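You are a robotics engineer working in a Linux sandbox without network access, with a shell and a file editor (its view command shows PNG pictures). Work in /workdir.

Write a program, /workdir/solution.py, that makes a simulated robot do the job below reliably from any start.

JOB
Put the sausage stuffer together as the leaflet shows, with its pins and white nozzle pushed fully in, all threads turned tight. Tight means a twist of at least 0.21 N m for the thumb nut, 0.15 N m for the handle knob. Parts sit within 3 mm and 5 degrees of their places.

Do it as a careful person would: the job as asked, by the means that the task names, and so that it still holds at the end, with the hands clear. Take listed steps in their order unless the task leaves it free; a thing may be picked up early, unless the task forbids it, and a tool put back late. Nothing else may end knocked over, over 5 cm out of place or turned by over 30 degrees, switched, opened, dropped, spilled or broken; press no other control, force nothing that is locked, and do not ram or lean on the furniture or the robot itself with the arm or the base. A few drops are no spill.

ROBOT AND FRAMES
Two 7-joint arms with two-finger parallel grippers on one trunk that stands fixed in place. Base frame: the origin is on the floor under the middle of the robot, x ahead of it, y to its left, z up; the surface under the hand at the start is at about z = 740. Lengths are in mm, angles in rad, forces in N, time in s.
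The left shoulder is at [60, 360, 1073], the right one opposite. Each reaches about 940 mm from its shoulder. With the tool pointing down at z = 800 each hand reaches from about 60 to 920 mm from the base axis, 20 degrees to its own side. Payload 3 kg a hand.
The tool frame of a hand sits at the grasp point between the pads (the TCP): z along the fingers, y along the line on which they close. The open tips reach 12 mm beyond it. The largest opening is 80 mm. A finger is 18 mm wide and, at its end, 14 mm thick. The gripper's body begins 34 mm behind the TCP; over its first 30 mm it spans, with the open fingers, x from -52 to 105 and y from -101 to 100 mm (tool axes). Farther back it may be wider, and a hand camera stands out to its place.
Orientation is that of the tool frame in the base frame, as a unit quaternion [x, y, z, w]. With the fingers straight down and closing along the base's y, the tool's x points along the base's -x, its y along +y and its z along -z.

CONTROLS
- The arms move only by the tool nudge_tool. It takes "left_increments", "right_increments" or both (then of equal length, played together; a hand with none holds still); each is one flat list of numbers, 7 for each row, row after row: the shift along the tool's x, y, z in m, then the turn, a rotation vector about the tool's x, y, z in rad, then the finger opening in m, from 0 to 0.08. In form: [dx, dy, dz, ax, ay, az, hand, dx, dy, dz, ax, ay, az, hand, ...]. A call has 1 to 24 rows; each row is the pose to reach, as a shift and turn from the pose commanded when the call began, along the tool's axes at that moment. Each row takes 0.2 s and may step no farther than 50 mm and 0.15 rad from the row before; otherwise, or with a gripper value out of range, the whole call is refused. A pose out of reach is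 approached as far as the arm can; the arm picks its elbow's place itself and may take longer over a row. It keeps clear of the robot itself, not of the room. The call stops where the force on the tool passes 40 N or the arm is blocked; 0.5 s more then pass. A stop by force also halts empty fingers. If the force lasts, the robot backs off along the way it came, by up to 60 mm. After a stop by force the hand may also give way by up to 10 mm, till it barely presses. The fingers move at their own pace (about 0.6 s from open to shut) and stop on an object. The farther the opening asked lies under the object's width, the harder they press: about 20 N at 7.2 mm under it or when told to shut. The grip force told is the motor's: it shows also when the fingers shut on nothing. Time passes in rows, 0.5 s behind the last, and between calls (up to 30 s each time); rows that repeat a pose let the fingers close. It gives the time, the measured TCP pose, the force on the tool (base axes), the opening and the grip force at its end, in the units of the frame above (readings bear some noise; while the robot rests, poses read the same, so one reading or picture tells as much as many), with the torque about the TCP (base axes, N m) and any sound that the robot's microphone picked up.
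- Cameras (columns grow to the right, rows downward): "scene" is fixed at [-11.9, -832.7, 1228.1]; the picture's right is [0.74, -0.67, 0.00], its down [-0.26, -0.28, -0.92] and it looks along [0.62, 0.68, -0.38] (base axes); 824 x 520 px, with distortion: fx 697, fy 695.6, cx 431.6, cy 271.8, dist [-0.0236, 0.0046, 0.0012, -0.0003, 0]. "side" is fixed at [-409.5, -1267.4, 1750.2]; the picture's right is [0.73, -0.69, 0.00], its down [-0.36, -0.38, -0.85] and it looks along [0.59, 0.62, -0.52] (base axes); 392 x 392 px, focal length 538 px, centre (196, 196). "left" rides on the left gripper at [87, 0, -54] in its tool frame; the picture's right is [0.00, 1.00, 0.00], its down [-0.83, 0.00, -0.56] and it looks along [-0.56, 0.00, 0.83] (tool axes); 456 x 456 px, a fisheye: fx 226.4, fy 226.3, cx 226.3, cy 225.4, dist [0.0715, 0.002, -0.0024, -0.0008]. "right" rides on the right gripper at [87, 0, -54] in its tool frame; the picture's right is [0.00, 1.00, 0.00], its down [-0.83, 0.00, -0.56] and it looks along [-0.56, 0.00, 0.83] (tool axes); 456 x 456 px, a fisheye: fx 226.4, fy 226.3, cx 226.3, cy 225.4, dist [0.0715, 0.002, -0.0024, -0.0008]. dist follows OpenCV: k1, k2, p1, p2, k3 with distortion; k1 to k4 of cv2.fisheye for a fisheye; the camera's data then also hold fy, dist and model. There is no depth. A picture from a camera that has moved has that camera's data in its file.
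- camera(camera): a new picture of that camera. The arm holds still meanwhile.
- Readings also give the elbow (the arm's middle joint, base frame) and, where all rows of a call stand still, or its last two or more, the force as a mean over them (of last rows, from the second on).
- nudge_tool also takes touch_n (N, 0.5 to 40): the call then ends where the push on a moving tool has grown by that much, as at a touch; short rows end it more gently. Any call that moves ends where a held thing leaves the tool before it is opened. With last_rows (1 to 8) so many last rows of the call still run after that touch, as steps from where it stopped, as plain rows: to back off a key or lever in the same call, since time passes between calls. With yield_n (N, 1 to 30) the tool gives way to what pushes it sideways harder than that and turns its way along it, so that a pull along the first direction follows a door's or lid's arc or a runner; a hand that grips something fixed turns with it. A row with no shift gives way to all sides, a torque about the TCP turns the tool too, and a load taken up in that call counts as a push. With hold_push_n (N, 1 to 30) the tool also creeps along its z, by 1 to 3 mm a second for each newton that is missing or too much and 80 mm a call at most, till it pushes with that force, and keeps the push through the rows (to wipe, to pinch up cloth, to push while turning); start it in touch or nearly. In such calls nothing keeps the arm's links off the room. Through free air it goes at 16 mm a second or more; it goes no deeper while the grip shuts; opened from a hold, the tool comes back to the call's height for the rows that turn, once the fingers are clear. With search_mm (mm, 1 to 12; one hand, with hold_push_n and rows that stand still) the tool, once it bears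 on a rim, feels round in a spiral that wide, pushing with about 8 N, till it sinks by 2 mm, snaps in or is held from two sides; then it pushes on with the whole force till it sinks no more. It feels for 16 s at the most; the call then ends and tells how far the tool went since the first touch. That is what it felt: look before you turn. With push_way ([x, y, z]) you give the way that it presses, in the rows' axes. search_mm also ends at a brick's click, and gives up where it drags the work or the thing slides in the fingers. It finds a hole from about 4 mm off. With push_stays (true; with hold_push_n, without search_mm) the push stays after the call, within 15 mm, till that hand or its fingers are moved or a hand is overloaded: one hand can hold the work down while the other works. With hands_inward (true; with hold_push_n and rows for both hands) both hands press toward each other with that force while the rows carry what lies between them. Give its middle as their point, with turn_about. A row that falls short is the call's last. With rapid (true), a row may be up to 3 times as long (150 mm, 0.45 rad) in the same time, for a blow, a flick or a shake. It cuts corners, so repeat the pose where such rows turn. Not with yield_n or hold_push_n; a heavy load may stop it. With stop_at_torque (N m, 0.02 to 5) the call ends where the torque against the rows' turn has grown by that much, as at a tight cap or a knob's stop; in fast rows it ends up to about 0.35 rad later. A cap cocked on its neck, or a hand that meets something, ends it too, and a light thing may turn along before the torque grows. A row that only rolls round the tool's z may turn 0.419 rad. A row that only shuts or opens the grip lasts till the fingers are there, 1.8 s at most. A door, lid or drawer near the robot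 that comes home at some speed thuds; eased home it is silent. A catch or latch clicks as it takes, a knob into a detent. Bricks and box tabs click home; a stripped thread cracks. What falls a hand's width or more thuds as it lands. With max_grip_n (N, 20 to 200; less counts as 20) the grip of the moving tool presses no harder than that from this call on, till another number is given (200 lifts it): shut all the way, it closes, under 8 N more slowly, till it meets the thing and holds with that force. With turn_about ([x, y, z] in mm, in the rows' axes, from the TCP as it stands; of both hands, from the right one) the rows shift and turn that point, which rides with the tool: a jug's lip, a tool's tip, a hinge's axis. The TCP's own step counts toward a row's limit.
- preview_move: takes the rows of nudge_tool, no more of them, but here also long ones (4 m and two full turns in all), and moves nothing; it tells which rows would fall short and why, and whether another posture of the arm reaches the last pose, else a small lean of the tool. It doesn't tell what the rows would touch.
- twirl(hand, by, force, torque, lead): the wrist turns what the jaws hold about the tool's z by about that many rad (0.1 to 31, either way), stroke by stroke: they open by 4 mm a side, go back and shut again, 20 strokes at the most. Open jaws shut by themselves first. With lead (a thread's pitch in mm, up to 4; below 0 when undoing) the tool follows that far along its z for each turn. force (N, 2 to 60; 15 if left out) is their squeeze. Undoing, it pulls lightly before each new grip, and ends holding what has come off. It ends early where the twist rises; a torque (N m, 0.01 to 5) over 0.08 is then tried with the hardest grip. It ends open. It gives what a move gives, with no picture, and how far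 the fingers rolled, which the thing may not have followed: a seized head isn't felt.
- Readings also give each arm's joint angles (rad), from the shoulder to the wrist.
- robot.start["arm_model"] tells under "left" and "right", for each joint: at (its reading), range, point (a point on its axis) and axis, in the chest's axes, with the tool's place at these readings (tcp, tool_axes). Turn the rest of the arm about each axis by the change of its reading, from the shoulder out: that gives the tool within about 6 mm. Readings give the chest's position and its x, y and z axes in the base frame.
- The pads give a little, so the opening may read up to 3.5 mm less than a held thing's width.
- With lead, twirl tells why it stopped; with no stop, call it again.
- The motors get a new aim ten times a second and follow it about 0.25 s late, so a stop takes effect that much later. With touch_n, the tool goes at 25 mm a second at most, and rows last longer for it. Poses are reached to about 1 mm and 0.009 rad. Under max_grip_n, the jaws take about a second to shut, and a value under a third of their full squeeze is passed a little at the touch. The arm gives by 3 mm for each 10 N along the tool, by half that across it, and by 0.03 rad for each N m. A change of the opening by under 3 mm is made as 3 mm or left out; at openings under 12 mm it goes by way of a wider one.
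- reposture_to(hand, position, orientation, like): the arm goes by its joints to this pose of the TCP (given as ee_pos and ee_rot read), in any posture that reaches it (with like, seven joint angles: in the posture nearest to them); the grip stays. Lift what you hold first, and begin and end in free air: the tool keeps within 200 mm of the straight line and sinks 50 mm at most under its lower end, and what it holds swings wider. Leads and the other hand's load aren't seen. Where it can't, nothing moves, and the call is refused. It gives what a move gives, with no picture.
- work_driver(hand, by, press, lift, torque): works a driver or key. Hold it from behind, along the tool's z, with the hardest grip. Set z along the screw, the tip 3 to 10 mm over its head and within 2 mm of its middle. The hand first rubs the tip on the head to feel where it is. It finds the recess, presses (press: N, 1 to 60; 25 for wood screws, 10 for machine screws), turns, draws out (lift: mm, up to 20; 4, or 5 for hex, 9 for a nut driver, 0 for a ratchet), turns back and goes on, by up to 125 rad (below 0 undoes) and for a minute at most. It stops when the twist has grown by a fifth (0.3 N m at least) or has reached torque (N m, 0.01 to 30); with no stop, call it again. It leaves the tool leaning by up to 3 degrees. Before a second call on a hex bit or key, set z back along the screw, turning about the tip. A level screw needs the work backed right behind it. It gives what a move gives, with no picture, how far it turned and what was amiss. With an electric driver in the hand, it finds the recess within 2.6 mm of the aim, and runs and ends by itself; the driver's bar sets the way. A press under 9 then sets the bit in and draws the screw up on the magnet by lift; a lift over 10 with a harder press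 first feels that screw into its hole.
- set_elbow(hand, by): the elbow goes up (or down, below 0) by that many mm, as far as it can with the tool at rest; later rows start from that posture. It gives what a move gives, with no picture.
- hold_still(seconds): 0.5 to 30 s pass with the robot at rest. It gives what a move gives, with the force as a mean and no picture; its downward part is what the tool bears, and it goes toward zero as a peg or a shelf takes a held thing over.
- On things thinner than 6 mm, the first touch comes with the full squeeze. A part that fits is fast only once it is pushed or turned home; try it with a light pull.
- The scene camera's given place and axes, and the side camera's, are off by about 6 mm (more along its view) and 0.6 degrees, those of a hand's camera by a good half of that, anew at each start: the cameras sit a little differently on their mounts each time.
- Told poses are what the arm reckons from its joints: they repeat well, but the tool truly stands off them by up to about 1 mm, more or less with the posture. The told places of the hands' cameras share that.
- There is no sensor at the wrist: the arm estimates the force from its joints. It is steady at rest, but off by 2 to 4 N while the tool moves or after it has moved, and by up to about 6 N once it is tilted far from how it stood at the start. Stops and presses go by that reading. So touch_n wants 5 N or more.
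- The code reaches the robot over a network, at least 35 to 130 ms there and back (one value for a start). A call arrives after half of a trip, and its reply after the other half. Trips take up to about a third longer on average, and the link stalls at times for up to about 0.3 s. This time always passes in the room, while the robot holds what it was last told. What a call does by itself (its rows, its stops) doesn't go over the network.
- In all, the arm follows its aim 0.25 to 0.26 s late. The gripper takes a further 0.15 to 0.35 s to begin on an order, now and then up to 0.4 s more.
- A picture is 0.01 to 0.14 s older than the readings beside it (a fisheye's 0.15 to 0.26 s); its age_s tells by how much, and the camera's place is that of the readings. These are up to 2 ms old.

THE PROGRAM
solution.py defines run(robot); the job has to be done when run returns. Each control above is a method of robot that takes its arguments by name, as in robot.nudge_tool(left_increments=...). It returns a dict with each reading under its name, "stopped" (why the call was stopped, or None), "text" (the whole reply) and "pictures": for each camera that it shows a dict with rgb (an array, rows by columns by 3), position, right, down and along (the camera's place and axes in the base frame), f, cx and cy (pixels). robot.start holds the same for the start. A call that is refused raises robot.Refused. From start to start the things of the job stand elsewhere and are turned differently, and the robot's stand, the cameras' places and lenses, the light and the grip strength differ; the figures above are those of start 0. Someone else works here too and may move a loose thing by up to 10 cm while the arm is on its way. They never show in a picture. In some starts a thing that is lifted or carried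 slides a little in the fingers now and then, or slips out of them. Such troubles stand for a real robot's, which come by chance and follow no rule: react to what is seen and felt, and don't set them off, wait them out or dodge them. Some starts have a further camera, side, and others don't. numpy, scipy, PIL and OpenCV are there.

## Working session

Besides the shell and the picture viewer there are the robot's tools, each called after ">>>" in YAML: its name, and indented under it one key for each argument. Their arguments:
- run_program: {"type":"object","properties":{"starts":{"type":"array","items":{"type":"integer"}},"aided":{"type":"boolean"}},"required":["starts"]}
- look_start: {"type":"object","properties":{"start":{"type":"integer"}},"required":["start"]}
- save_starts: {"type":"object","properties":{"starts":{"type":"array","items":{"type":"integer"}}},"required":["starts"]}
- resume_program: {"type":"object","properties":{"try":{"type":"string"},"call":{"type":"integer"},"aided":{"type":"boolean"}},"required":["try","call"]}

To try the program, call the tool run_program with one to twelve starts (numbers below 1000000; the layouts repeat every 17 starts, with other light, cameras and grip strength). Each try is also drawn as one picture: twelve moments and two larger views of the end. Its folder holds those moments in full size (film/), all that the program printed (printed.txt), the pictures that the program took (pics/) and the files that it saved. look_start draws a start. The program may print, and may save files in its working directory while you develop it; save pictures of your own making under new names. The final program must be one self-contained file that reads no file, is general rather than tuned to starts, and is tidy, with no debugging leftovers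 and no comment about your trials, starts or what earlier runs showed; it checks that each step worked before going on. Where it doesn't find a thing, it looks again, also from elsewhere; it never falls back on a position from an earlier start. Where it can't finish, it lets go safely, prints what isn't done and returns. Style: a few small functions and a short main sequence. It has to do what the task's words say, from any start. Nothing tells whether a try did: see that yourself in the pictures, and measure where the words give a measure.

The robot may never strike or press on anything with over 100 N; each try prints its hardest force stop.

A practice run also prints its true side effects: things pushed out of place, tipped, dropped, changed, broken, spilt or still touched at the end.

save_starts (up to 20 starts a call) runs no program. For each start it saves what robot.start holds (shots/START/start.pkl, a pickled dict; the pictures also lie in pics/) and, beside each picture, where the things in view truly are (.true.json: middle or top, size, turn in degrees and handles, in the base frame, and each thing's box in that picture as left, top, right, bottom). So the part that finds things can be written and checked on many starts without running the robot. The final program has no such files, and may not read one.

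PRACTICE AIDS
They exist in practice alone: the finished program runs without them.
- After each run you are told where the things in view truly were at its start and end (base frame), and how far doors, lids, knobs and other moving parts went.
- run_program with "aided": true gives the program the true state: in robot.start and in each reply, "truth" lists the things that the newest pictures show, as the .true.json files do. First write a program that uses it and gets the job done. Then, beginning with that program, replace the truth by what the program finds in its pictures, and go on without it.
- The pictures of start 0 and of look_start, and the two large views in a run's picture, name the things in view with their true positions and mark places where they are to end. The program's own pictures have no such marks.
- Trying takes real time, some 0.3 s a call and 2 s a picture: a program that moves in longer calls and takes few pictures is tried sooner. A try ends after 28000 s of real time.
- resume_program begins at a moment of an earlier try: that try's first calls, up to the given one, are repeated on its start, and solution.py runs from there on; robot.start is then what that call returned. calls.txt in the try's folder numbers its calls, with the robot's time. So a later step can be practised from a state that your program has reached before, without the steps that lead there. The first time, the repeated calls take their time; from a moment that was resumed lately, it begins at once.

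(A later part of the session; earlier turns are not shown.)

```bash
cd /workdir && ls && wc -l src/*.py && cat src/i_main.py src/g_survey.py
```

```text
D4.pkl
D5.pkl
Dh.pkl
base4.pkl
base5.pkl
build.py
clean_073.py
d1.py
d2.py
d3.py
dev.py
devtail.py
dims.py
ed.py
exp.py
feas.py
fuzz.py
geo0.py
layouts.py
lg.sh
lib0.py
pics
pr.sh
runs
sfm.py
shots
sim.py
solution.py
src
start0
states
t1.py
t2.py
t3.py
t4.py
t5.py
t6.py
t7.py
t8.py
t9.py
tools.py
v
vis.py
   306 src/a_shapes.py
   142 src/b_arm.py
   432 src/c_vision.py
   113 src/d_bench.py
   102 src/e_grips.py
   349 src/f_plan.py
   219 src/g_survey.py
   316 src/h_work.py
    69 src/i_main.py
  2048 total


# ---------------------------------------------------------------- the job

def carry_out(work, bench, plan, *arguments):
    """Where the work fails, later plans keep away from this one's pose if they can."""
    plan.arm.mishaps.append(plan.tool)
    result = work(bench, plan, *arguments)
    plan.arm.mishaps.pop()
    return result


def make(bench, move):
    if isinstance(move, Drag):
        carry_out(shove, bench, move)
    elif isinstance(move, Haul):
        carry_out(haul_along, bench, move.pick, move)
    elif carry_out(take, bench, move.pick, move.part):
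        if move.seat:
            carry_out(install, bench, move.put, move.part, move.seat)
        else:
            carry_out(put_down, bench, move.put, move.part, rest_of(move.part.kind, move.pick.place) == 0)


def fill(bench, seat):
    """Does one step of the leaflet, with whatever has to be moved for it first."""
    for _ in range(12):
        if bench.seated(seat):
            break
        make(bench, next_move(bench, seat))
    else:
        raise Trouble("no way to bring the %s to its place" % seat.kind)
    if seat.short > 5:
        (tighten if seat.torque else push_home)(bench, seat)
    part = bench.seated(seat)
    part.place[2, 3], part.done = seat.place[2, 3], True
    bench.doubtful.discard(part)


def assemble(bench):
    let_go(bench)
    survey(bench)
    for seat in bench.undone():
        fill(bench, seat)
    for seat in SEATS:
        hold = seat.kind == "pin" and poke(bench, seat)
        if hold:
            carry_out(press_home, bench, hold, seat)
        elif seat.kind == "white nozzle":
            push_home(bench, seat)
    let_go(bench)


def attempt(work, *arguments):
    try:
        work(*arguments)
        return True
    except Exception as trouble:
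        print("Setback:", trouble)
        return False


def run(robot):
    bench = Bench(robot)
    if any(attempt(assemble, bench) for _ in range(16)):
        print("The stuffer is put together.")
    else:
        attempt(let_go, bench)
        print("Not done:", ", ".join(seat.kind for seat in bench.undone()) or "the last push of the pins and the white nozzle")


# ---------------------------------------------------------------- keeping track of the things

LOOKOUTS = {"right": [(520, -500), (520, -190), (760, -190), (740, -480)], "left": [(520, 310), (520, 50), (740, 60), (760, 310)]}
# From where the table is looked at, round by round, and how clearly a thing then has to show.
OUTLOOKS = [(pose(), 0.66), (pose((-80, -80, 0), 50), 0.62), (pose((40, -100, 0), -50), 0.56)]
# How far off things may be: the base from near by, a part in its socket, a part that was just let go, and parts in the hand.
NEAR, PLAY, LET_GO = (4, 4, 0.7, 0.08, 0.08, 2), (1, 1, 0, 0, 0, 1), (1.5, 1.5, 3, 1, 1, 2)
SMALL = ("pin", "nut", "knob")
HELD = {None: (2, 0.7, 2, 0.5, 2, 0.3), "barrel": (3, 0.7, 2, 1, 2, 5), **dict.fromkeys(SMALL, (1, 0.5, 1, 0.1, 0.2, 0.1))}


def shows(views, thing, things, least=0.45):
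    """Whether the thing is to be seen where it is thought to be. A column that stands only mirrors its surroundings."""
    share, count = agreement(views, thing, things)
    colour = 0.4 if thing.kind == "column" and thing.on else colouring(views, thing, things)[0]
    return count > 15 and share + 0.3 * min(colour, 0.6) > least


def is_askew(view, part, things):
    return part.kind == "pin" and spill(view, part, things) > 0.25


def tour(bench, outlook):
    """Pictures from high above the whole table."""
    views = []
    for arm in bench.arms:
        bench.turn_to(arm, 80)
        for spot in LOOKOUTS[arm.side]:
            arm.move(arm.within_reach(pose((*spot, TABLE + 335)) @ outlook @ tool_pose((0, 0, 0), 0, -10)), step=40)
            views.append(bench.look(arm))
        if arm.wood is None:
            arm.wood = table_tint(views[-4:])
            find_pads(views[-4:])
            fit(views[-4:], {}, [], (4, 2.5, 1.5), [arm])
    return views


def search(bench, thing, views, lost, least):
    """Looks all over the table for a lost thing in its usual rest."""
    known, before = [t for t in bench.things if not any(t.rides(other) for other in lost if other is not thing)], (thing.place, thing.on)
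    find(thing, views, known)
    turn_right(views, thing, known)
    if thing is bench.base:
        fit(views, {thing: FLAT}, known, (4, 2.5, 1.5, 1.2), bench.arms)
    if shows(views, thing, known, least):
        return True
    thing.place, thing.on = before
    return False


def inspect(bench, part):
    """Close pictures of a part from three sides, as flat as there is room for."""
    middle, others = apply(part.pose, part.model.middle), [t for t in bench.things if t is not part]
    arm = min(bench.arms, key=lambda arm: norm(arm.shoulder - middle))
    bench.turn_to(arm, 80)

    for yaw in heading(middle - arm.shoulder) - 45 * arm.sign + np.array([-105, 0, 105]):
        poses = [arm.within_reach(pose(middle, yaw + turn) @ tool_pose((-15 - part.model.radius, 0, height), 0, tilt))
                 for height in range(int(25 + part.model.radius), 400, 25) for tilt in (20, 0) for turn in (0, 25, -25)]
        poses = [T for T in poses if arm.strain(T) < 0.9 and bench.room(arm, T, 80) > 25]
        if poses:
            yield bench.look_from(arm, min(poses, key=lambda T: len(hiders(others, apply(T, CAMERA), [middle + 5 * UP]))))


def examine(bench, part):
    """Finds out from close by how a part lies that may have fallen. Tells whether it was made out."""
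    views, before = list(inspect(bench, part)), part.pose
    if not views:
        return False
    fit(views, {part: FLAT}, bench.things, CLOSING_IN)
    if shows(views, part, bench.things, 0.78):
        return True
    fitted, is_likely = part.pose, shows(views, part, bench.things, 0.55)
    is_filled = match(part, views, bench.things) > 0.4 and colouring(views, part, bench.things)[0] > 0.17
    if part.kind == "barrel":
        trace(part, views, bench.things)
    share, count = agreement(views, part, bench.things)
    least = {"barrel": 0.43, "plunger": 0.33}.get(part.kind, 0.25) if is_filled or part.kind == "barrel" else 0.5
    if count > 100 and share > least:
        return True
    part.put(fitted if is_likely else before)
    return is_likely


def is_on_its_seat(bench, part):
    """Finds out from close by whether a part that was let go on the base is there after all."""
    seat, views = next(seat for seat in SEATS if seat.kind == part.kind), list(inspect(bench, part))
    part.place = part.ideal
    fit(views, {bench.base: NEAR}, [t for t in bench.things if t is not part], CLOSING_IN[1:])
    try_places(part, [part.ideal @ pose(UP * left) for left in range(int(seat.short + seat.slack))], views, bench.things)
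    fit(views, {part: LET_GO}, bench.things, CLOSING_IN[2:])
    return shows(views, part, bench.things, 0.5)


def recover(bench, part, views, tried):
    """Examines the next two places where the views show the colours of a part that may lie anyhow."""
    before, most = (part.place, part.on), len(tried) + 2
    for guess in fallen_guesses(part, views, bench.things, np.maximum(TABLE_AREA, [(bench.edge or 370) - 25, -np.inf])):
        if len(tried) < most and all(norm((guess - other)[:2, 3]) > 50 + part.model.radius for other in tried):
            tried.append(guess)
            part.put(guess)
            if examine(bench, part):
                return True
    part.place, part.on = before
    return False


def survey(bench):
    """Finds out where everything is, and looks again from elsewhere while something is missing."""
    views, lost, tried = [], [t for t in bench.things if t.on is None or t in bench.doubtful], collections.defaultdict(list)
    for outlook, least in OUTLOOKS:
        views += tour(bench, outlook)
        for thing in lost:
            fit(views, {thing: PLAY if thing.on else FLAT}, bench.things)
        lost = [t for t in lost if not shows(views, t, bench.things, least - (0.1 if t.on else 0))]
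        for thing in list(lost):
            if thing.on is bench.base and is_on_its_seat(bench, thing) or search(bench, thing, views, lost, least):
                lost.remove(thing)
        for part in [t for t in lost if t.kind in GRIPS and (set(lost) <= bench.doubtful or outlook is OUTLOOKS[-1][0])]:
            if recover(bench, part, views, tried[part]):
                lost.remove(part)
        if not lost:
            break
    else:
        raise Trouble("cannot find the " + ", ".join(t.kind for t in lost))
    flat = [t for t in bench.things if t.on is None and not tried[t]]
    for thing in flat:
        turn_right(views, thing, bench.things)
    fit(views, {t: FLAT for t in flat if t.kind != "leaflet"}, bench.things, (2, 1.5, 1.2), bench.arms)
    for part in bench.doubtful.intersection(flat):
        examine(bench, part)
    bench.doubtful.update(t for t in tried if tried[t])
    bench.edge = bench.edge or min(apply(t.pose, t.model.cloud)[:, 0].min() for t in bench.things)


def check_neighbours(bench, view):
    for thing in bench.things:
        if thing.on is None and thing.kind in GRIPS and norm((thing.pose - view.tool)[:2, 3]) < 200:
            colour, in_sight = colouring([view], thing, bench.things)
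            if in_sight > 0.8 and colour < 0.08 and agreement([view], thing, bench.things, 3)[0] < 0.5:
                raise Trouble("the %s is no longer where it was" % thing.kind)


def turn_right(views, thing, things):
    """Tells the front of a thing from its back, by where its steel end shows."""
    if thing.on is None and thing.kind in LOOKALIKES and rest_of(thing.kind, thing.pose) == 0:
        turns, body = LOOKALIKES[thing.kind], thing.reduced(shape for shape in thing.model.shapes if shape.paint != "steel")
        cover = [body if t is thing else t for t in things]
        ends = [apply(thing.pose @ T, thing.model.painting("steel")[0]) for T in turns]
        ratings = [np.mean([(view.likeness(end, "steel") - 0.25) * view.sees(end, cover) for view in views]) for end in ends]
        thing.place = thing.place @ turns[np.argmax([ratings[0] + 0.02, *ratings[1:]])]
        fit(views, {thing: FLAT}, things, CLOSING_IN[1:])


def locate(bench, view, thing, from_above):
    """Takes a closer measure of a thing that stands on the table or on the holder."""
    before = thing.place
    if from_above or thing.on:
        fit([view], {thing.on or thing: FLAT}, bench.things, CLOSING_IN)
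        if thing.kind == "pin":
            wide, thing.place = thing.place, before
            fit([view], {thing: FLAT}, bench.things, CLOSING_IN[2:])
            try_places(thing, [wide, thing.place], [view], bench.things)
        turn_right([view], thing, bench.things)
    fit([view], {thing: PLAY}, bench.things, CLOSING_IN[3:])
    if not shows([view], thing, bench.things):
        raise Trouble("the %s is no longer where it was" % thing.kind)
    check_neighbours(bench, view)


def locate_held(bench, view, part):
    """Finds out how the part sits in the fingers, where it may have slid or, unless it is small, swung."""
    def fitted(place):
        part.place = place
        fit([view], {part: HELD.get(part.kind, HELD[None])}, bench.things, CLOSING_IN[1:])
        return agreement([view], part, bench.things)[0]

    share = fitted(part.gripped)
    drops = [pose(-view.tool[2, :3] * [depth, 0, depth]) for depth in range(-3, 30)]
    swings = [pose((x, 0, z), pitch=turn) for x, z, turn in itertools.product(range(-9, 10, 3), range(-3, 19, 3), range(-24, 25, 4))]
    for slides, within, margin in ((drops, 1.5, 0.06), (swings if share < 0.5 and part.kind not in SMALL else [], 3, 0.15)):
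        before = part.place
        try_places(part, [before] + [T @ before for T in slides], [view], bench.things, within)
        if part.place is not before and fitted(part.place) > share + margin:
            share, part.gripped = agreement([view], part, bench.things)[0], part.place
        else:
            part.place = before
    if part.on.width < 5 and not shows([view], part, bench.things):
        raise Trouble("the %s is not in the hand" % part.kind)


def locate_stuffer(bench, view, hosts, reaches=CLOSING_IN, least=0.62):
    """Takes a closer measure of the base and of some parts on it, as far as the view shows them well."""
    base, before = bench.base, {t: t.place for t in hosts}
    things = [t for t in bench.things if t.kind != "white nozzle" or t.on is not base or t in hosts]
    frame = [base] + [t for t in bench.all("column") if t.on is base]
    in_sight = sum(agreement([view], t, things)[1] for t in frame) > 120
    base.place = pose((*base.place[:2, 3], TABLE), heading(base.place[:, 0])) if in_sight else base.place
    fit([view], {base: NEAR, **hosts} if in_sight else hosts, things, reaches)
    for host in hosts:
        if agreement([view], host, things)[0] < least:
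            host.place = before[host]
    shares, counts = np.array([agreement([view], t, things) for t in frame]).T
    if in_sight and shares @ counts < 0.3 * counts.sum():
        raise Trouble("the base is no longer where it was")


def misplacement(bench, view, part):
    """How far a part on the base is seen to be off its ideal place, along its own axes."""
    bench.doubtful.add(part)
    locate_stuffer(bench, view, {})
    locate_stuffer(bench, view, {part: LET_GO}, CLOSING_IN[1:], 0)
    if not shows([view], part, bench.things) or is_askew(view, part, bench.things):
        raise Trouble("the %s is not in its place" % part.kind)
    off = untwist(inv(part.ideal) @ part.place)
    part.place = part.ideal @ twist(off * [1, 1, 1, 0, 0, 1])
    return off[:3]
```

```bash
cd /workdir && cat src/h_work.py
```

```text
# ---------------------------------------------------------------- handling the parts

TWIST_DOUBT = 0.18  # N m by which the reading of a twist may be too high
PECKS = [(0, 0), (0, 0), *(pose(yaw=yaw)[:2, 0] * radius for radius in (0.9, 1.8) for yaw in (0, 180, 90, 270, 45, 225, 135, 315))]


def grasp(bench, hold, part, way):
    """Closes the fingers on a part, coming against the way. Returns False if the closer look calls for another plan."""
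    arm, grip = hold.arm, hold.grip
    bench.turn_to(arm, grip.opening)
    bench.doubtful.add(part)
    part.put(hold.place, part.on)
    goal = hold.tool
    for from_above in (True, False):
        view = bench.look_from_above(arm, goal, 150) if from_above else bench.look_from(arm, lifting(goal, way)[-1])
        locate(bench, view, part, from_above)
        goal = part.pose @ grip.tool
        if min(bench.room(arm, T, grip.opening, [part]) for T in lifting(goal, way)) < 0 or arm.strain(goal) > 1.03:
            return False
    arm.move(shifted(goal, 30 * way))
    if arm.feel(goal, way, 8) > 3:
        raise Trouble("the fingers came down on something at the " + part.kind)
    arm.jaws(0)
    if abs(arm.width - grip.width) > 4:
        raise Trouble("the fingers missed the " + part.kind)
    return True


def take(bench, hold, part):
    """Picks a part up, unless the closer look calls for another plan."""
    arm, tool = hold.arm, hold.grip.tool
    if grasp(bench, hold, part, UP):
        part.gripped = pose((inv(arm.pose) @ part.pose @ tool)[:3, 3] * [1, 0, 1]) @ inv(tool)
        part.place, part.on = part.gripped, arm
        arm.move(shifted(arm.pose, 50 * UP), step=12)
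    return part.on is arm


def haul_along(bench, hold, move):
    arm = hold.arm
    if grasp(bench, hold, move.part, -hold.tool[:3, 2]):
        off = (arm.pose - hold.tool)[:3, 3] * [1, 1, 0]
        arm.move(*(shifted(T, off) for T in move.path[1:]), step=8)
        move.part.put(shifted(move.place, off))
        arm.jaws(hold.grip.opening)
        arm.move(arm.pose @ pose(-50 * UP))
        survey(bench)


def put_down(bench, hold, part, lay_as_usual):
    arm, lean = hold.arm, inv(hold.place @ hold.grip.tool) @ hold.tool

    def hovering(height):
        return shifted(hold.place, height * UP) @ inv(part.place) @ lean

    view = bench.look_from(arm, hovering(50))
    locate_held(bench, view, part)
    check_neighbours(bench, view)
    arm.move(hovering(20))
    if arm.feel(hovering(-2), UP, 6) > 12:
        raise Trouble("the %s came down on something" % part.kind)
    part.put(hold.place)
    arm.jaws(hold.grip.opening)
    arm.move(shifted(arm.pose, 50 * UP))
    if lay_as_usual:
        bench.doubtful.discard(part)
    elif not examine(bench, part):
        raise Trouble("the %s is no longer where it was" % part.kind)


def host_of(bench, seat):
    hosts = [t for t in bench.all(seat.host) if t.on is bench.base]
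    return {t: PLAY for t in sorted(hosts, key=lambda t: norm((t.place - seat.place)[:2, 3]))[:1]}


def seat_frame(bench, seat):
    """The base's pose, corrected by how far the seat's host is off."""
    offs = [untwist(host.place @ inv(host.ideal)) * [1, 1, 0, 0, 0, 1] for host in host_of(bench, seat)]
    return bench.base.pose @ twist(sum(offs, np.zeros(6)))


def tool_for(bench, part, seat, left, aside=(0, 0)):
    """The pose of the hand that leaves the part so far from home."""
    return seat_frame(bench, seat) @ part.ideal @ pose((*aside, left)) @ inv(part.place)


def measure(bench, view, part, seat, reaches=CLOSING_IN[2:]):
    locate_held(bench, view, part)
    locate_stuffer(bench, view, host_of(bench, seat), reaches)


def line_up(bench, part, seat):
    """Brings the part before its seat, with looks that show both. What goes over the rod hides it, unless held aside."""
    arm = part.on
    view = bench.look_from_above(arm, tool_for(bench, part, seat, seat.stroke + 12), 60)
    measure(bench, view, part, seat, CLOSING_IN)
    if seat.host == "plunger":
        sides = [tool_for(bench, part, seat, seat.stroke + 20) @ pose((0, y, 0)) for y in (-55, 55)]
        measure(bench, bench.look_from(arm, min(sides, key=lambda T: discomfort(bench, arm, [T], 0))), part, seat, CLOSING_IN)
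    for left in (12, 5):
        home = tool_for(bench, part, seat, seat.short)
        if bench.room(arm, home, 0, [part]) < -2 or arm.strain(home) > 1.05 or is_askew(view, part, bench.things):
            raise Trouble("the %s has slid too far in the fingers" % part.kind)
        view = bench.look_from(arm, tool_for(bench, part, seat, seat.stroke + left))
        measure(bench, view, part, seat)


def push_in(bench, part, seat, pecks):
    """Slides the part into its seat. Where it sticks: another look, and further tries round about."""
    arm, left, way = part.on, seat.stroke + 2, (bench.base.pose @ seat.place)[:3, 2]
    for count, aside in enumerate(pecks):
        arm.settle(tool_for(bench, part, seat, left + 3, aside), 0.25)
        left = seat.short - 3 + arm.feel(tool_for(bench, part, seat, seat.short - 3, aside), way)
        if left > seat.short + seat.slack and count % 2 == 0:
            measure(bench, bench.look(arm), part, seat)
            left = (inv(bench.base.pose @ part.ideal) @ part.pose)[2, 3]
        if left <= seat.short + seat.slack:
            return True
        arm.move(shifted(arm.pose, 3 * way))
    return False


def goes_in(bench, part, seat):
    """A pin that sticks turns in the fingers, so it gets few tries. A bar that meets a stud tips, so each try starts above the studs."""
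    if seat.kind == "bar":
        rod, studs = seat._replace(short=33), seat._replace(host=None, stroke=28)
        return push_in(bench, part, rod, PECKS) and any(push_in(bench, part, studs, [(0, y)]) for y in (0, 1, -1))
    return push_in(bench, part, seat, [(0, y) for y in (0, 0, 1.8, -1.8)] if seat.kind == "pin" else PECKS)


def install(bench, hold, part, seat):
    arm, part.ideal, way = hold.arm, inv(bench.base.pose) @ hold.place, hold.place[:3, 2]
    line_up(bench, part, seat)
    if not goes_in(bench, part, seat):
        arm.move(tool_for(bench, part, seat, seat.stroke + 10), step=10)
        raise Trouble("the %s does not go in" % part.kind)
    place = inv(bench.base.pose) @ part.pose
    if seat.torque:
        arm.move(arm.pose @ pose(UP * PITCH / 6, 60))
    part.place, part.on = part.ideal @ pose((inv(part.ideal) @ place)[:3, 3]), bench.base
    arm.jaws(hold.grip.opening)
    arm.move(shifted(arm.pose, 35 * way if seat.kind == "pin" else 45 * UP))
    if misplacement(bench, bench.look(arm), part)[2] > seat.short + seat.slack + 1:
        raise Trouble("the %s is not in its place" % part.kind)


def push_home(bench, seat):
    """Grips a pin or the nozzle again and pushes it in, till it is seen to go no farther."""
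    part, hold = bench.seated(seat), push_hold(bench, seat)
    if not hold:
        raise bench.stuck("no hand gets at the " + seat.kind)
    arm, planned, before = hold.arm, inv(bench.base.pose) @ hold.tool, np.inf
    bench.turn_to(arm, hold.grip.opening)
    for rise in (0, 0, 0, 1, -1, 2, 0):
        way = (bench.base.pose @ seat.place)[:3, 2]
        misplacement(bench, bench.look_from(arm, shifted(bench.base.pose @ planned, 10 * way + 40 * UP)), part)
        left = (inv(seat_frame(bench, seat) @ part.ideal) @ part.pose)[2, 3]
        if before - 1 < left < 4:
            return
        before, left = left, max(left, 0)
        goal = shifted(seat_frame(bench, seat) @ planned, left * way)
        arm.move(shifted(goal, 25 * UP))
        if arm.feel(goal, UP, 8) > 3:
            raise Trouble("the fingers came down on something at the " + part.kind)
        arm.jaws(0)
        part.place = part.ideal @ pose(UP * max(arm.feel(shifted(goal, rise * UP - (left + 5) * way), way, 10) - 6, 0))
        arm.move(shifted(arm.pose, -2 * way))
        arm.jaws(hold.grip.opening)
        arm.move(shifted(arm.pose, 25 * UP))
    raise Trouble("the %s does not go home" % seat.kind)


def press_home(bench, hold, seat):
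    """Pushes a pin with the closed fingers, since the screwing may have let it creep out."""
    arm, way = hold.arm, -hold.place[:3, 2]
    bench.turn_to(arm, 0)
    locate_stuffer(bench, bench.look_from(arm, shifted(hold.tool, -25 * way + 30 * UP)), {})
    goal = bench.base.pose @ seat.place @ inv(hold.place) @ hold.tool
    arm.move(shifted(goal, -25 * way))
    left = arm.feel(shifted(goal, 6 * way), -way, 10) - 6
    arm.move(shifted(goal, -25 * way), shifted(goal, -25 * way + 30 * UP))
    if left > 6:
        raise Trouble("the %s does not go home" % seat.kind)


def holds_twist(arm, start, sweep, torque):
    """Grips again where the twirl stopped and turns on in small steps. Tells whether the twist came up to the torque,
    or the part stayed behind and forced the jaws apart, twice."""
    angle = (heading((inv(start) @ arm.pose)[:, 0]) + 10) % 45 - 10
    arm.move(start @ pose(yaw=angle))
    arm.jaws(0)
    snug, proofs = arm.width, 0
    for angle in np.arange(angle + 5, sweep + 12, 5):
        arm.move(start @ pose(yaw=angle))
        snug, proofs = min(snug, arm.width), proofs + (arm.twist > torque or arm.width > snug + 0.5)
        if proofs == 2:
            break
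    arm.jaws(40)
    return proofs == 2


def bear_and_turn(arm, start, sweep):
    """Half a turn in strokes that bear down, so that the plunger's foot holds against the drag of the thread."""
    turned = [start @ pose(yaw=yaw) for yaw in np.arange(0, sweep + 1, 22.5)]
    gripping = [start, *(shifted(T, -4 * UP) for T in turned), turned[-1]]
    for _ in range(180 // sweep):
        arm.check(arm.nudge([start, *gripping, *reversed(turned)], [40] + [0] * len(gripping) + [40] * len(turned)))


def screw_down(bench, seat, plan, start):
    """Turns a nut or the knob, stroke by stroke, till it proves to be tight."""
    arm, idle = plan.arm, []
    for _ in range(14 * 360 // (plan.sweep + 180 * bool(plan.steady))):
        idle.append(arm.twist)
        reply = arm.read(bench.robot.twirl(hand=arm.side, by=np.radians(plan.sweep), force=60, torque=seat.torque, lead=PITCH))
        arm.opening = 40
        if "twist" in (reply["stopped"] or "") and holds_twist(arm, start, plan.sweep, np.mean(idle) + seat.torque + TWIST_DOUBT):
            return
        arm.move(start)
        if plan.steady:
            bear_and_turn(arm, start, plan.sweep)
    raise Trouble("the %s does not get tight" % seat.kind)


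def tighten(bench, seat):
    """Brings the hands to a nut or the knob, screws it tight and sees that it is down."""
    part, plan = bench.seated(seat), strokes(bench, seat)
    if not plan:
        raise bench.stuck("no hand gets at the " + seat.kind)
    arm, planned = plan.arm, inv(bench.base.pose)
    bench.turn_to(arm, 44)
    view = bench.look_from(arm, shifted(plan.tool, 45 * UP))
    locate_stuffer(bench, view, host_of(bench, seat))
    start = seat_frame(bench, seat) @ planned @ plan.tool
    if plan.steady:
        steady(bench, view, plan.steady[0], seat_frame(bench, seat), planned @ plan.steady[1])
        bench.travel(arm, shifted(start, 45 * UP))
    arm.feel(start, UP, 8)
    screw_down(bench, seat, plan, start)
    arm.move(shifted(arm.pose, 45 * UP))
    if plan.steady:
        plan.steady[0].jaws(44)
        plan.steady[0].move(plan.steady[0].pose @ pose(-45 * UP))
    part.place = part.ideal
    if misplacement(bench, bench.look(arm), part)[2] > 3:
        raise Trouble("the %s is tight before it is down" % seat.kind)
    if plan.steady:
        let_go(bench)


def steady(bench, view, arm, frame, tool):
    """Takes hold of the handle and sets it along the bar, so that the knob can be tightened against it."""
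    handle, = bench.all("handle")
    before = handle.place
    try_places(handle, [before @ pose(yaw=yaw) for yaw in range(-90, 90, 3)], [view], bench.things, 2)
    poses = [frame @ pose(yaw=yaw) @ tool for yaw in np.linspace(heading((inv(before) @ handle.place)[:, 0]), 0, 5)]
    bench.turn_to(arm, 44)
    bench.travel(arm, poses[0] @ pose(-45 * UP))
    if arm.feel(poses[0], -poses[0][:3, 2], 8) > 4:
        raise Trouble("the fingers did not get round the handle")
    arm.jaws(0)
    arm.move(*poses[1:])
    handle.place = before


def shove(bench, move):
    """Drags a thing over the table, before the closed fingers or between them."""
    arm, thing, planned, way = move.arm, move.thing, inv(move.thing.pose), unit(move.shift)
    bench.turn_to(arm, 50)
    locate(bench, bench.look_from_above(arm, move.tool, 150), thing, True)
    goal = shifted(move.tool, (thing.pose @ planned @ move.tool - move.tool)[:3, 3] * [1, 1, 0])
    arm.jaws(move.opening)
    bench.travel(arm, shifted(goal, 50 * UP))
    if arm.feel(goal, UP, 8) > 4:
        raise Trouble("the fingers came down on something at the " + thing.kind)
    arm.jaws(0)
    arm.follow(*(shifted(goal, 3 * UP + reach * way) for reach in (20, norm(move.shift) + move.slack)), step=5)
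    thing.put(shifted(thing.pose, max((arm.pose - goal)[:3, 3] @ way - move.slack, 0) * way))
    arm.jaws(move.opening)
    arm.move(shifted(arm.pose, -5 * way))
    arm.move(shifted(arm.pose, 50 * UP))
    survey(bench)


def set_aside(bench, part):
    """Puts a held part down on the table, or at worst on whatever is under it."""
    arm = part.on
    held = Hold(0, arm, Grip(inv(part.place), arm.width), None, None)
    move = transfer(bench, part, [arm.pose[:3, 3]], held) or transfer(bench, part, [], held)
    if move:
        return put_down(bench, move.put, part, False)
    arm.feel(shifted(arm.pose, (TABLE - arm.pose[2, 3]) * UP), UP)
    part.put(part.pose)


def let_go(bench):
    """Puts down what a hand still holds, and parks the arms."""
    for arm in bench.arms:
        for part in bench.load(arm):
            arm.jaws(0)
            if arm.width > 5 or shows([bench.look(arm)], part, bench.things):
                set_aside(bench, part)
            else:
                part.put(shifted(part.pose, -1000 * UP))
        if arm.opening == 0 and arm.width > 2:
            arm.jaws(min(arm.width + 15, 80))
        if arm.pose[1, 3] > SHELF[0] - 100 and arm.pose[2, 3] > TABLE + 200:
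            arm.move(tool_pose((550, 300, arm.pose[2, 3])))
        if arm.pose[2, 3] < TABLE + 300:
            arm.follow(arm.pose @ pose(-40 * UP), step=20)
    for arm in sorted(bench.arms, key=lambda arm: -arm.pose[2, 3]):
        if not attempt(bench.park, arm):
            arm.move(shifted(arm.pose, max(TABLE + 380 - arm.pose[2, 3], 0) * UP), step=15)
            arm.unwind()
```

```bash
cd /workdir && cat src/a_shapes.py src/d_bench.py
```

```text
"""Puts the sausage stuffer together in the order of its leaflet. Lengths in mm, angles in degrees."""
import collections
import copy
import functools
import itertools

import cv2
import numpy as np
from scipy.spatial.transform import Rotation

TABLE = 740.0
UP = np.array([0.0, 0.0, 1.0])


class Trouble(Exception):
    """A step did not work."""


# ---------------------------------------------------------------- frames and shapes

def pose(at=(0, 0, 0), yaw=0.0, pitch=0.0, roll=0.0):
    T = np.eye(4)
    T[:3, :3] = Rotation.from_euler("ZYX", [yaw, pitch, roll], degrees=True).as_matrix()
    T[:3, 3] = at
    return T


def twist(v):
    """The pose of a shift and a rotation vector in rad."""
    T = np.eye(4)
    T[:3, :3] = cv2.Rodrigues(np.array(v[3:], float))[0]
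    T[:3, 3] = v[:3]
    return T


def untwist(T):
    return np.r_[T[:3, 3], Rotation.from_matrix(T[:3, :3]).as_rotvec()]


def shifted(T, by):
    return twist([*by, 0, 0, 0]) @ T


def apply(T, points):
    return np.asarray(points, float) @ T[:3, :3].T + T[:3, 3]


def unit(v):
    return v / (np.linalg.norm(v, axis=-1, keepdims=True) + 1e-12)


def across(v, axis):
    """The direction of the part of v that is square to a unit axis."""
    return unit(v - (v @ axis) * axis)


def heading(v):
    return np.degrees(np.arctan2(v[1], v[0]))


def wrap(angle):
    return (angle + 180) % 360 - 180


inv, norm = np.linalg.inv, np.linalg.norm


class Box:
    """A block, its edges rounded by the bevel. One without thickness is just an outline; one that is not seen
    is only an obstacle."""

    def __init__(self, x, y, z, frame=np.eye(4), seen=True, paint=None, bevel=0.0):
        low, high = np.array([x, y, z], float).T
        self.frame, self.half = frame @ pose((low + high) / 2), np.abs(high - low) / 2
        self.seen, self.paint, self.bevel = seen, paint, bevel

    @functools.cache
    def frame_lines(self, step):
        """Points along the twelve edges, with the way along the edge and the way out of it."""
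        rows = []
        for axis, s, t in itertools.product(np.flatnonzero(self.half), (-1, 1), (-1, 1)):
            n, along, out = int(2 * self.half[axis] / step + 1.4), np.eye(3)[axis], np.roll([0, s, t], axis)
            rows += [((out + k * along) * (self.half - self.bevel), along, out) for k in (2 * np.arange(n) + 1) / n - 1]
        return np.array(rows).swapaxes(0, 1)

    def edges(self, eye, step):
        points, along, out = self.frame_lines(step)
        grazing = out if eye is None or not self.bevel else unit(np.cross(along, points - eye))
        is_rim = np.abs((np.sign(grazing) * out).sum(1)) == 2
        keep = is_rim | (self.bevel < 2.5)
        return (points + self.bevel * out * np.where(is_rim[:, None], np.abs(grazing), 0.7))[keep], along[keep]

    def span(self, eye, rays):
        """Where rays from the eye go in and come out."""
        core = self.half - 0.2 - 0.31 * self.bevel
        a, b = (-core - eye) / rays, (core - eye) / rays
        return np.minimum(a, b).max(1), np.maximum(a, b).min(1)

    def excess(self, points):
        return np.abs(points) - self.half


class Round:
    """A cylinder or a cone along z. One without height is just a circle."""

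    def __init__(self, radius, z, at=(0, 0), frame=np.eye(4), seen=True, paint=None):
        self.radii = np.broadcast_to(np.array(radius, float), 2)
        self.frame, self.seen, self.paint = frame @ pose((*at, (z[0] + z[1]) / 2)), seen, paint
        self.half = np.array([self.radii.max(), self.radii.max(), (z[1] - z[0]) / 2])

    def edges(self, eye, step):
        h, n = self.half[2], max(int(2 * np.pi * self.half[0] / step + 0.4), 12)
        c, s = np.cos(np.arange(n) * 2 * np.pi / n), np.sin(np.arange(n) * 2 * np.pi / n)
        ends = list(zip(self.radii, (-h, h)))[:2 if h else 1]
        points = [np.stack([r * c, r * s, np.full(n, z)], 1) for r, z in ends]
        tangents = [np.stack([-s, c, 0 * c], 1)] * len(ends)
        eye = np.array([0, 1e4, 0]) if eye is None else eye
        for side in (-1, 1) if h else ():
            radius = self.radii.mean() + np.diff(self.radii)[0] * eye[2] / (2 * h)
            a = np.arctan2(eye[1], eye[0]) + side * np.arccos(np.clip(radius / (np.hypot(*eye[:2]) + 1e-6), -1, 1))
            low, high = (np.array([r * np.cos(a), r * np.sin(a), z]) for r, z in ends)
            n = int(2 * h / step + 1.4)
            points.append(low + np.outer((np.arange(n) + 0.5) / n, high - low))
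            tangents.append(np.tile(unit(high - low), (n, 1)))
        return np.vstack(points), np.vstack(tangents)

    def span(self, eye, rays):
        h, r, flat = self.half[2] - 0.2, self.radii.min() - 0.2, (rays[:, :2] ** 2).sum(1)
        a, b, middle = (-h - eye[2]) / rays[:, 2], (h - eye[2]) / rays[:, 2], -rays[:, :2] @ eye[:2] / flat
        square = middle ** 2 - (eye[:2] @ eye[:2] - r * r) / flat
        root = np.sign(square) * np.sqrt(np.abs(square))
        return np.maximum(np.minimum(a, b), middle - root), np.minimum(np.maximum(a, b), middle + root)

    def excess(self, points):
        radius = np.interp(points[:, 2], [-self.half[2], self.half[2]], self.radii)
        return np.stack([np.hypot(points[:, 0], points[:, 1]) - radius, np.abs(points[:, 2]) - self.half[2]], 1)


class Model:
    """Shapes that are joined rigidly."""

    def __init__(self, *shapes):
        self.shapes, self.paints = shapes, list(dict.fromkeys(s.paint for s in shapes if s.paint))
        self.solids = [(inv(s.frame), s) for s in shapes if s.half.min() > 0]
        clouds = [apply(s.frame, s.edges(None, 7)[0]) for _, s in self.solids]
        self.cloud, self.splits = np.vstack(clouds), np.cumsum([len(cloud) for cloud in clouds])[:-1]
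        self.middle, self.half = (self.cloud.min(0) + self.cloud.max(0)) / 2, np.ptp(self.cloud, axis=0) / 2
        self.radius = norm(self.cloud - self.middle, axis=1).max()

    def outline(self, eye, step):
        edges = [(s.frame, *s.edges((eye - s.frame[:3, 3]) @ s.frame[:3, :3], step)) for s in self.shapes if s.seen]
        return np.vstack([apply(T, p) for T, p, _ in edges]), np.vstack([t @ T[:3, :3].T for T, _, t in edges])

    def hides(self, eye, points):
        hidden = np.zeros(len(points), bool)
        for T, shape in self.solids:
            near, far = shape.span(apply(T, eye), (points - eye) @ T[:3, :3].T + 1e-9)
            hidden |= (near < far) & (near < 1) & (far > 0)
        return hidden

    def distance(self, points):
        excesses = [shape.excess(apply(T, points)) for T, shape in self.solids]
        return np.min([norm(np.maximum(e, 0), axis=1) + np.minimum(e.max(1), 0) for e in excesses], 0)

    @functools.cache
    def painting(self, paint):
        """Points inside a paint, and points round it that are clear of the model."""
        painted = Model(*(s for s in self.shapes if s.paint == paint))
        points = painted.middle + (painted.half + 14) * np.random.default_rng(0).uniform(-1, 1, (30000, 3))
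        depth = painted.distance(points)
        return points[depth < -0.5][:50], points[(depth < 14) & (self.distance(points) > 4)][:2000]

    def probes(self, T, paint):
        """The paint with those points at pose T, less the ones that lie over or under the model."""
        inside, around = self.painting(paint)
        return paint, apply(T, inside), apply(T, around[~self.hides(1e5 * T[2, :3], around - 300 * T[2, :3])][:100])

    def gap(self, other, T, most):
        """How near another model, at pose T in this one's frame, comes; up to most."""
        if norm(apply(T, other.middle) - self.middle) < self.radius + other.radius + most:
            for model, points in ((self, apply(T, other.cloud)), (other, apply(inv(T), self.cloud))):
                points = points[(np.abs(points - model.middle) < model.half + most).all(1)]
                most = min(most, model.distance(points).min()) if len(points) else most
        return most


LYING = pose(roll=90)
LEANING = pose((0, -96, 0), roll=-28)


def base_shapes():
    yield from (Box((-125, 125), (-78, 70), (0, 16), paint="red", bevel=3), Round(48.9, (16, 24.2)), Round(45.85, (24.2, 24.2)),
                Round(3.2, (16, 45), (67.4, 50)))
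    for side in (-1, 1):
        x = 88 * side
        yield from (Box((x - 16.8, x + 16.8), (-12.8, 12.8), (16, 56)), Box((x - 10.55, x + 10.55), (-7.55, 7.55), (56, 56)),
                    Box((15.4 * side, 21.2 * side), (-67, -55), (16, 44)))
        yield from (Round(3.5, (y, y), (x, 40.5), LYING) for y in (-12.8, 12.8))


def nozzle_model(tip, paint):
    return Model(*(Round(r, z, paint=paint) for r, z in ((9.8, (0, 25)), (15.3, (25, 31)), ((11.2, tip), (31, 115)))))


MODELS = {
    "base": Model(*base_shapes()),
    "holder": Model(Box((-80, 80), (-62.5, 12.5), (0, 6), seen=False), Box((-80, 80), (12.5, 62.5), (0, 30), paint="wood"),
                    *(Box((x, x + 8), (-53, -12), (6, 26), seen=False) for x in (-50, 27))),
    "leaflet": Model(Box((-210, 210), (0, 2), (3, 300), LEANING), Box((-210, 210), (0, 2), (3, 150), LEANING, False, "paper"),
                     Box((-130, 130), (-60, 97), (0, 3), seen=False), Box((-130, 130), (0, 45), (0, 170), seen=False)),
    "yellow nozzle": nozzle_model(5.3, "yellow"),
    "white nozzle": nozzle_model(8.5, "white"),
    "column": Model(Box((-10, 10), (-7, 7), (0, 150), paint="steel"), Round(3.7, (150, 176))),
    "pin": Model(Box((-9, 9), (-8, 8), (4, 30), paint="blue", bevel=2), Round(2.9, (-29.2, 4), paint="steel")),
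    "barrel": Model(Round(38, (100, 115), seen=False, paint="black"), Round(43, (0, 115), paint="metal"), Round(40.1, (115, 115)),
                    Round(14.5, (41, 72), (0, 24.5), LYING, paint="steel"), Round(10.8, (72, 72), (0, 24.5), LYING)),
    "plunger": Model(Round(38.8, (0, 20), paint="white"), Round(7, (20, 190), paint="metal"), Round(3.8, (190, 219))),
    "cover": Model(Round(39, (0, 8), seen=False), Round(46, (8, 12), paint="green"), Round(15, (12, 28)), Round(7.7, (28, 28))),
    "bar": Model(Box((-106, 106), (-16, 16), (0, 12), paint="red"), Round(8.1, (12, 12)),
                 *(Round(4.8, (12, 12), (x, 0)) for x in (-88, 88))),
    "handle": Model(Box((-50, 50), (-13, 13), (0, 16), paint="brown", bevel=0.8), Round(5, (16, 16))),
    "nut": Model(Round(15.6, (8.5, 21.6), paint="black"), Round((9, 15), (3.5, 8.5), seen=False, paint="dark"), Round(9, (0, 3.5))),
    "knob": Model(Round(13.8, (8.5, 23.4), paint="orange"), Round((9, 13.5), (4, 8.5), seen=False), Round(9, (0, 4))),
}
# After what turn about its own axis a thing is the same again; those that are not named are round.
PERIODS = {"base": 360, "holder": 360, "leaflet": 360, "barrel": 360, "column": 180, "pin": 180, "bar": 180, "handle": 180}
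LOOKALIKES = {"barrel": [pose(yaw=yaw) for yaw in range(0, 360, 4)], "pin": [pose(), pose((0, 0, 34), pitch=180)]}
ON_THE_TABLE = ["base", "leaflet", "holder", "cover", "plunger", "barrel", "bar", "pin", "pin", "knob", "handle", "nut", "nut"]
HOLDER_LOAD = [("column", pose((-50, 37.5, 6))), ("column", pose((5, 37.5, 6))), ("yellow nozzle", pose((58, 37.5, 30))),
               ("white nozzle", pose((-59, -32.5, 29.5), 90) @ LYING)]
# The ways in which a part can lie, the usual one first: how far its axis is tipped, and its turn about that axis.
RESTS = {
    "yellow nozzle": [(0, 0), (96.8, 0)], "white nozzle": [(94.6, 0), (0, 0)], "column": [(0, 0), (90, 0), (90, 90)],
    "pin": [(90, 0), (180, 0)], "barrel": [(0, 0), (180, 0), (90, 65), (90, -65)], "plunger": [(0, 0), (100, 0)],
    "cover": [(0, 0), (180, 0), (153, 0)], "bar": [(0, 0), (90, 0)], "handle": [(0, 0), (90, 0)],
    "nut": [(0, 0), (51, 0), (90, 0), (180, 0)], "knob": [(0, 0), (90, 0), (180, 0)],
}


@functools.cache
def rests(kind):
    """These ways as poses on the table, with the thing's middle over the origin."""
    model, turns = MODELS[kind], [pose(roll=tip) @ pose(yaw=spin) for tip, spin in RESTS.get(kind, [(0, 0)])]
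    return [shifted(T, [0, -apply(T, model.middle * UP)[1], -clearance(model, T)]) for T in turns]


def rest_of(kind, T):
    return int(np.argmin([abs(rest[2, 2] - T[2, 2]) for rest in rests(kind)]))


def clearance(model, T):
    return apply(T, model.cloud)[:, 2].min() - TABLE


def gap_to(things, model, T, most):
    """How near a model at pose T comes to these things; up to most."""
    return min((t.model.gap(model, inv(t.pose) @ T, most) for t in things), default=most)


def turnings(kind, rest, step):
    """A rest in all its different turns on the table."""
    period = PERIODS.get(kind, 1) if abs(rest[2, 2]) > 0.99 else 360
    return [pose(yaw=yaw) @ rest for yaw in range(0, period, step)]


CAMERA = (87, 0, -54)


def gripper_shapes(opening):
    yield from (Box((-22, 22), (-101, 101), (-62, -34)), Box((-31, 31), (-103, 103), (-104, -62)))
    for side in (-1, 1):
        y = side * opening / 2
        yield from (Box((-9, 9), (y, y + 14 * side), (-8, 12)), Box((-11, 11), (y + 4 * side, y + 27 * side), (-34, -8)))


@functools.cache
def hand_model(opening):
    """The gripper with its back block, the wrist, the camera and the camera's stalk."""
    return Model(*gripper_shapes(opening), Box((-52, -22), (-17, 17), (-83, -45)), Round(50, (-260, -104)),
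                 Box((-35, 35), (-95, 95), (-145, -104)), Box((-13, 13), (-13, 13), (-26, -2), pose(CAMERA, pitch=-34)),
                 Box((0, 66), (-6, 6), (-6, 6), pose((26, 0, -96), pitch=-25)))


class Thing:
    """A part or an obstacle. Its place is given in the frame of what it sits on, or of the room. The ideal is the
    place on the base that it is meant to take; gripped is its place in the fingers when it was taken, or last slid.
    It is done once it is home, and tight."""

    def __init__(self, kind, place, on=None):
        self.kind, self.model, self.place, self.on = kind, MODELS.get(kind), place, on
        self.ideal, self.gripped, self.done = None, None, False

    @property
    def pose(self):
        return self.place if self.on is None else self.on.pose @ self.place

    def put(self, T, on=None):
        self.place, self.on, self.done = T if on is None else inv(on.pose) @ T, on, False

    def reduced(self, shapes):
        piece = copy.copy(self)
        piece.model = Model(*shapes)
        return piece

    def rides(self, other):
        return self is other or self.on is other or (isinstance(self.on, Thing) and self.on.rides(other))


# ---------------------------------------------------------------- getting about

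class Bench:
    """The arms, and what is known of the things on the table."""

    def __init__(self, robot):
        self.robot, self.arms = robot, [Arm(robot, side) for side in ("right", "left")]
        self.things = [Thing(kind, pose()) for kind in ON_THE_TABLE]
        self.things += [Thing(kind, place, *self.all("holder")) for kind, place in HOLDER_LOAD]
        self.edge, self.doubtful = None, set()  # the near edge of the room on the table; the parts that may have fallen
        self.leeway = 0  # by how much plans may eat into the margins

    def all(self, kind):
        return [t for t in self.things if t.kind == kind]

    @property
    def base(self):
        return self.things[0]

    def with_things(self, things):
        bench = copy.copy(self)
        bench.things = things
        return bench

    def stuck(self, text):
        self.leeway = 0.04
        return Trouble(text)

    def seated(self, seat):
        return next((t for t in self.all(seat.kind) if t.on is self.base and norm(t.place[:3, 3] - seat.place[:3, 3]) < 15), None)

    def undone(self):
        return [seat for seat in SEATS if not (self.seated(seat) and self.seated(seat).done)]

    def loose(self):
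        return [t for t in self.things if t.kind in GRIPS and not t.rides(self.base)]

    def load(self, arm):
        return [t for t in self.things if t.rides(arm)]

    def room(self, arm, T, opening, ignore=(), most=30.0):
        """How far the arm at pose T, with its load, stays from the table and the things on it."""
        load, forearm, base = self.load(arm), arm.forearm(T), self.base
        bodies = [(hand_model(round(arm.width if load else opening)), T)]
        bodies += [(t.model, T @ inv(arm.pose) @ t.pose) for t in load if t not in ignore]
        most = min(most, forearm[:, 2].min() - 90 - TABLE, *(3 * clearance(model, P) for model, P in bodies))
        for thing in self.things:
            if most > 0 and thing not in load and thing not in ignore:
                back, doubt = inv(thing.pose), 0 if thing.rides(base) or thing.kind == "holder" else 5
                if norm(apply(back, forearm) - thing.model.middle, axis=1).min() < thing.model.radius + 110:
                    most = min(most, thing.model.distance(apply(back, forearm)).min() - 75)
                for model, P in bodies:
                    most = thing.model.gap(model, back @ P, most + doubt) - doubt
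        return most

    def route(self, arm, goal):
        """Waypoints to the goal: straight if that is free, else over the things and the other arm."""
        ends, other = (arm.pose, goal), self.arms[arm is self.arms[0]]
        is_far = norm(goal[:2, 3] - arm.pose[:2, 3]) > 100 and not self.load(arm)

        def room(T):
            return min(self.room(arm, T, arm.opening), arm.gap(T, other, other.pose))

        def shortfall(T):
            wanted = min(22, *(least + 0.15 * norm(T[:2, 3] - end[:2, 3]) for least, end in zip(rooms, ends)))
            return max(wanted - room(T), 50 * (arm.strain(T) - 1.05))

        rooms, tried = [room(T) - 2 for T in ends], []
        for height in range(int(TABLE + 300 if is_far else min(T[2, 3] for T in ends)), 1300, 40):
            for corners, longest_tilted in ((ends, 250), (map(upright, ends), 250), (ends, np.inf)):
                way = [shifted(T, UP * max(height - T[2, 3], 0)) for T in corners]
                span = way[1][:3, 3] - way[0][:3, 3]
                if norm(span) > longest_tilted:
                    way[1:1] = upright(shifted(way[0], 0.2 * span)), upright(shifted(way[1], -0.2 * span))
                way = [*(arm.within_reach(T) for T in way), goal]
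                tried.append((max(shortfall(T) for a, b in zip((arm.pose, *way), way) for T in arm.line(a, b, 25)), way))
                if tried[-1][0] <= 0:
                    return way
        worst, way = cheapest(tried) or (np.inf, None)
        if worst > 15:
            raise Trouble("no free way for the %s arm" % arm.side)
        return way

    def travel(self, arm, goal):
        arm.move(*self.route(arm, goal), step=25 if self.load(arm) else 40)

    def park(self, arm):
        if norm(arm.pose[:3, 3] - arm.home[:3, 3]) > 20:
            self.travel(arm, arm.home)
        if arm.wound_up():
            arm.unwind()

    def turn_to(self, arm, opening):
        """Gives this arm the table to itself."""
        for other in self.arms:
            if other is not arm or arm.wound_up():
                self.park(other)
        arm.opening = opening

    def look(self, arm):
        arm.read(self.robot.hold_still(seconds=0.6))
        return View(arm, self.robot.camera(camera=arm.side)["pictures"][arm.side])

    def look_from(self, arm, T):
        self.travel(arm, T)
        return self.look(arm)

    def look_from_above(self, arm, T, height):
        poses = [arm.within_reach(shifted(P, UP * h)) for P in (upright(T), T) for h in range(height, 400, 30)]
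        free = (P for P in poses if arm.strain(P) < 1 and self.room(arm, P, arm.opening) > 25)
        return self.look_from(arm, next(free, min(reversed(poses), key=lambda P: max(arm.strain(P), 1))))
```

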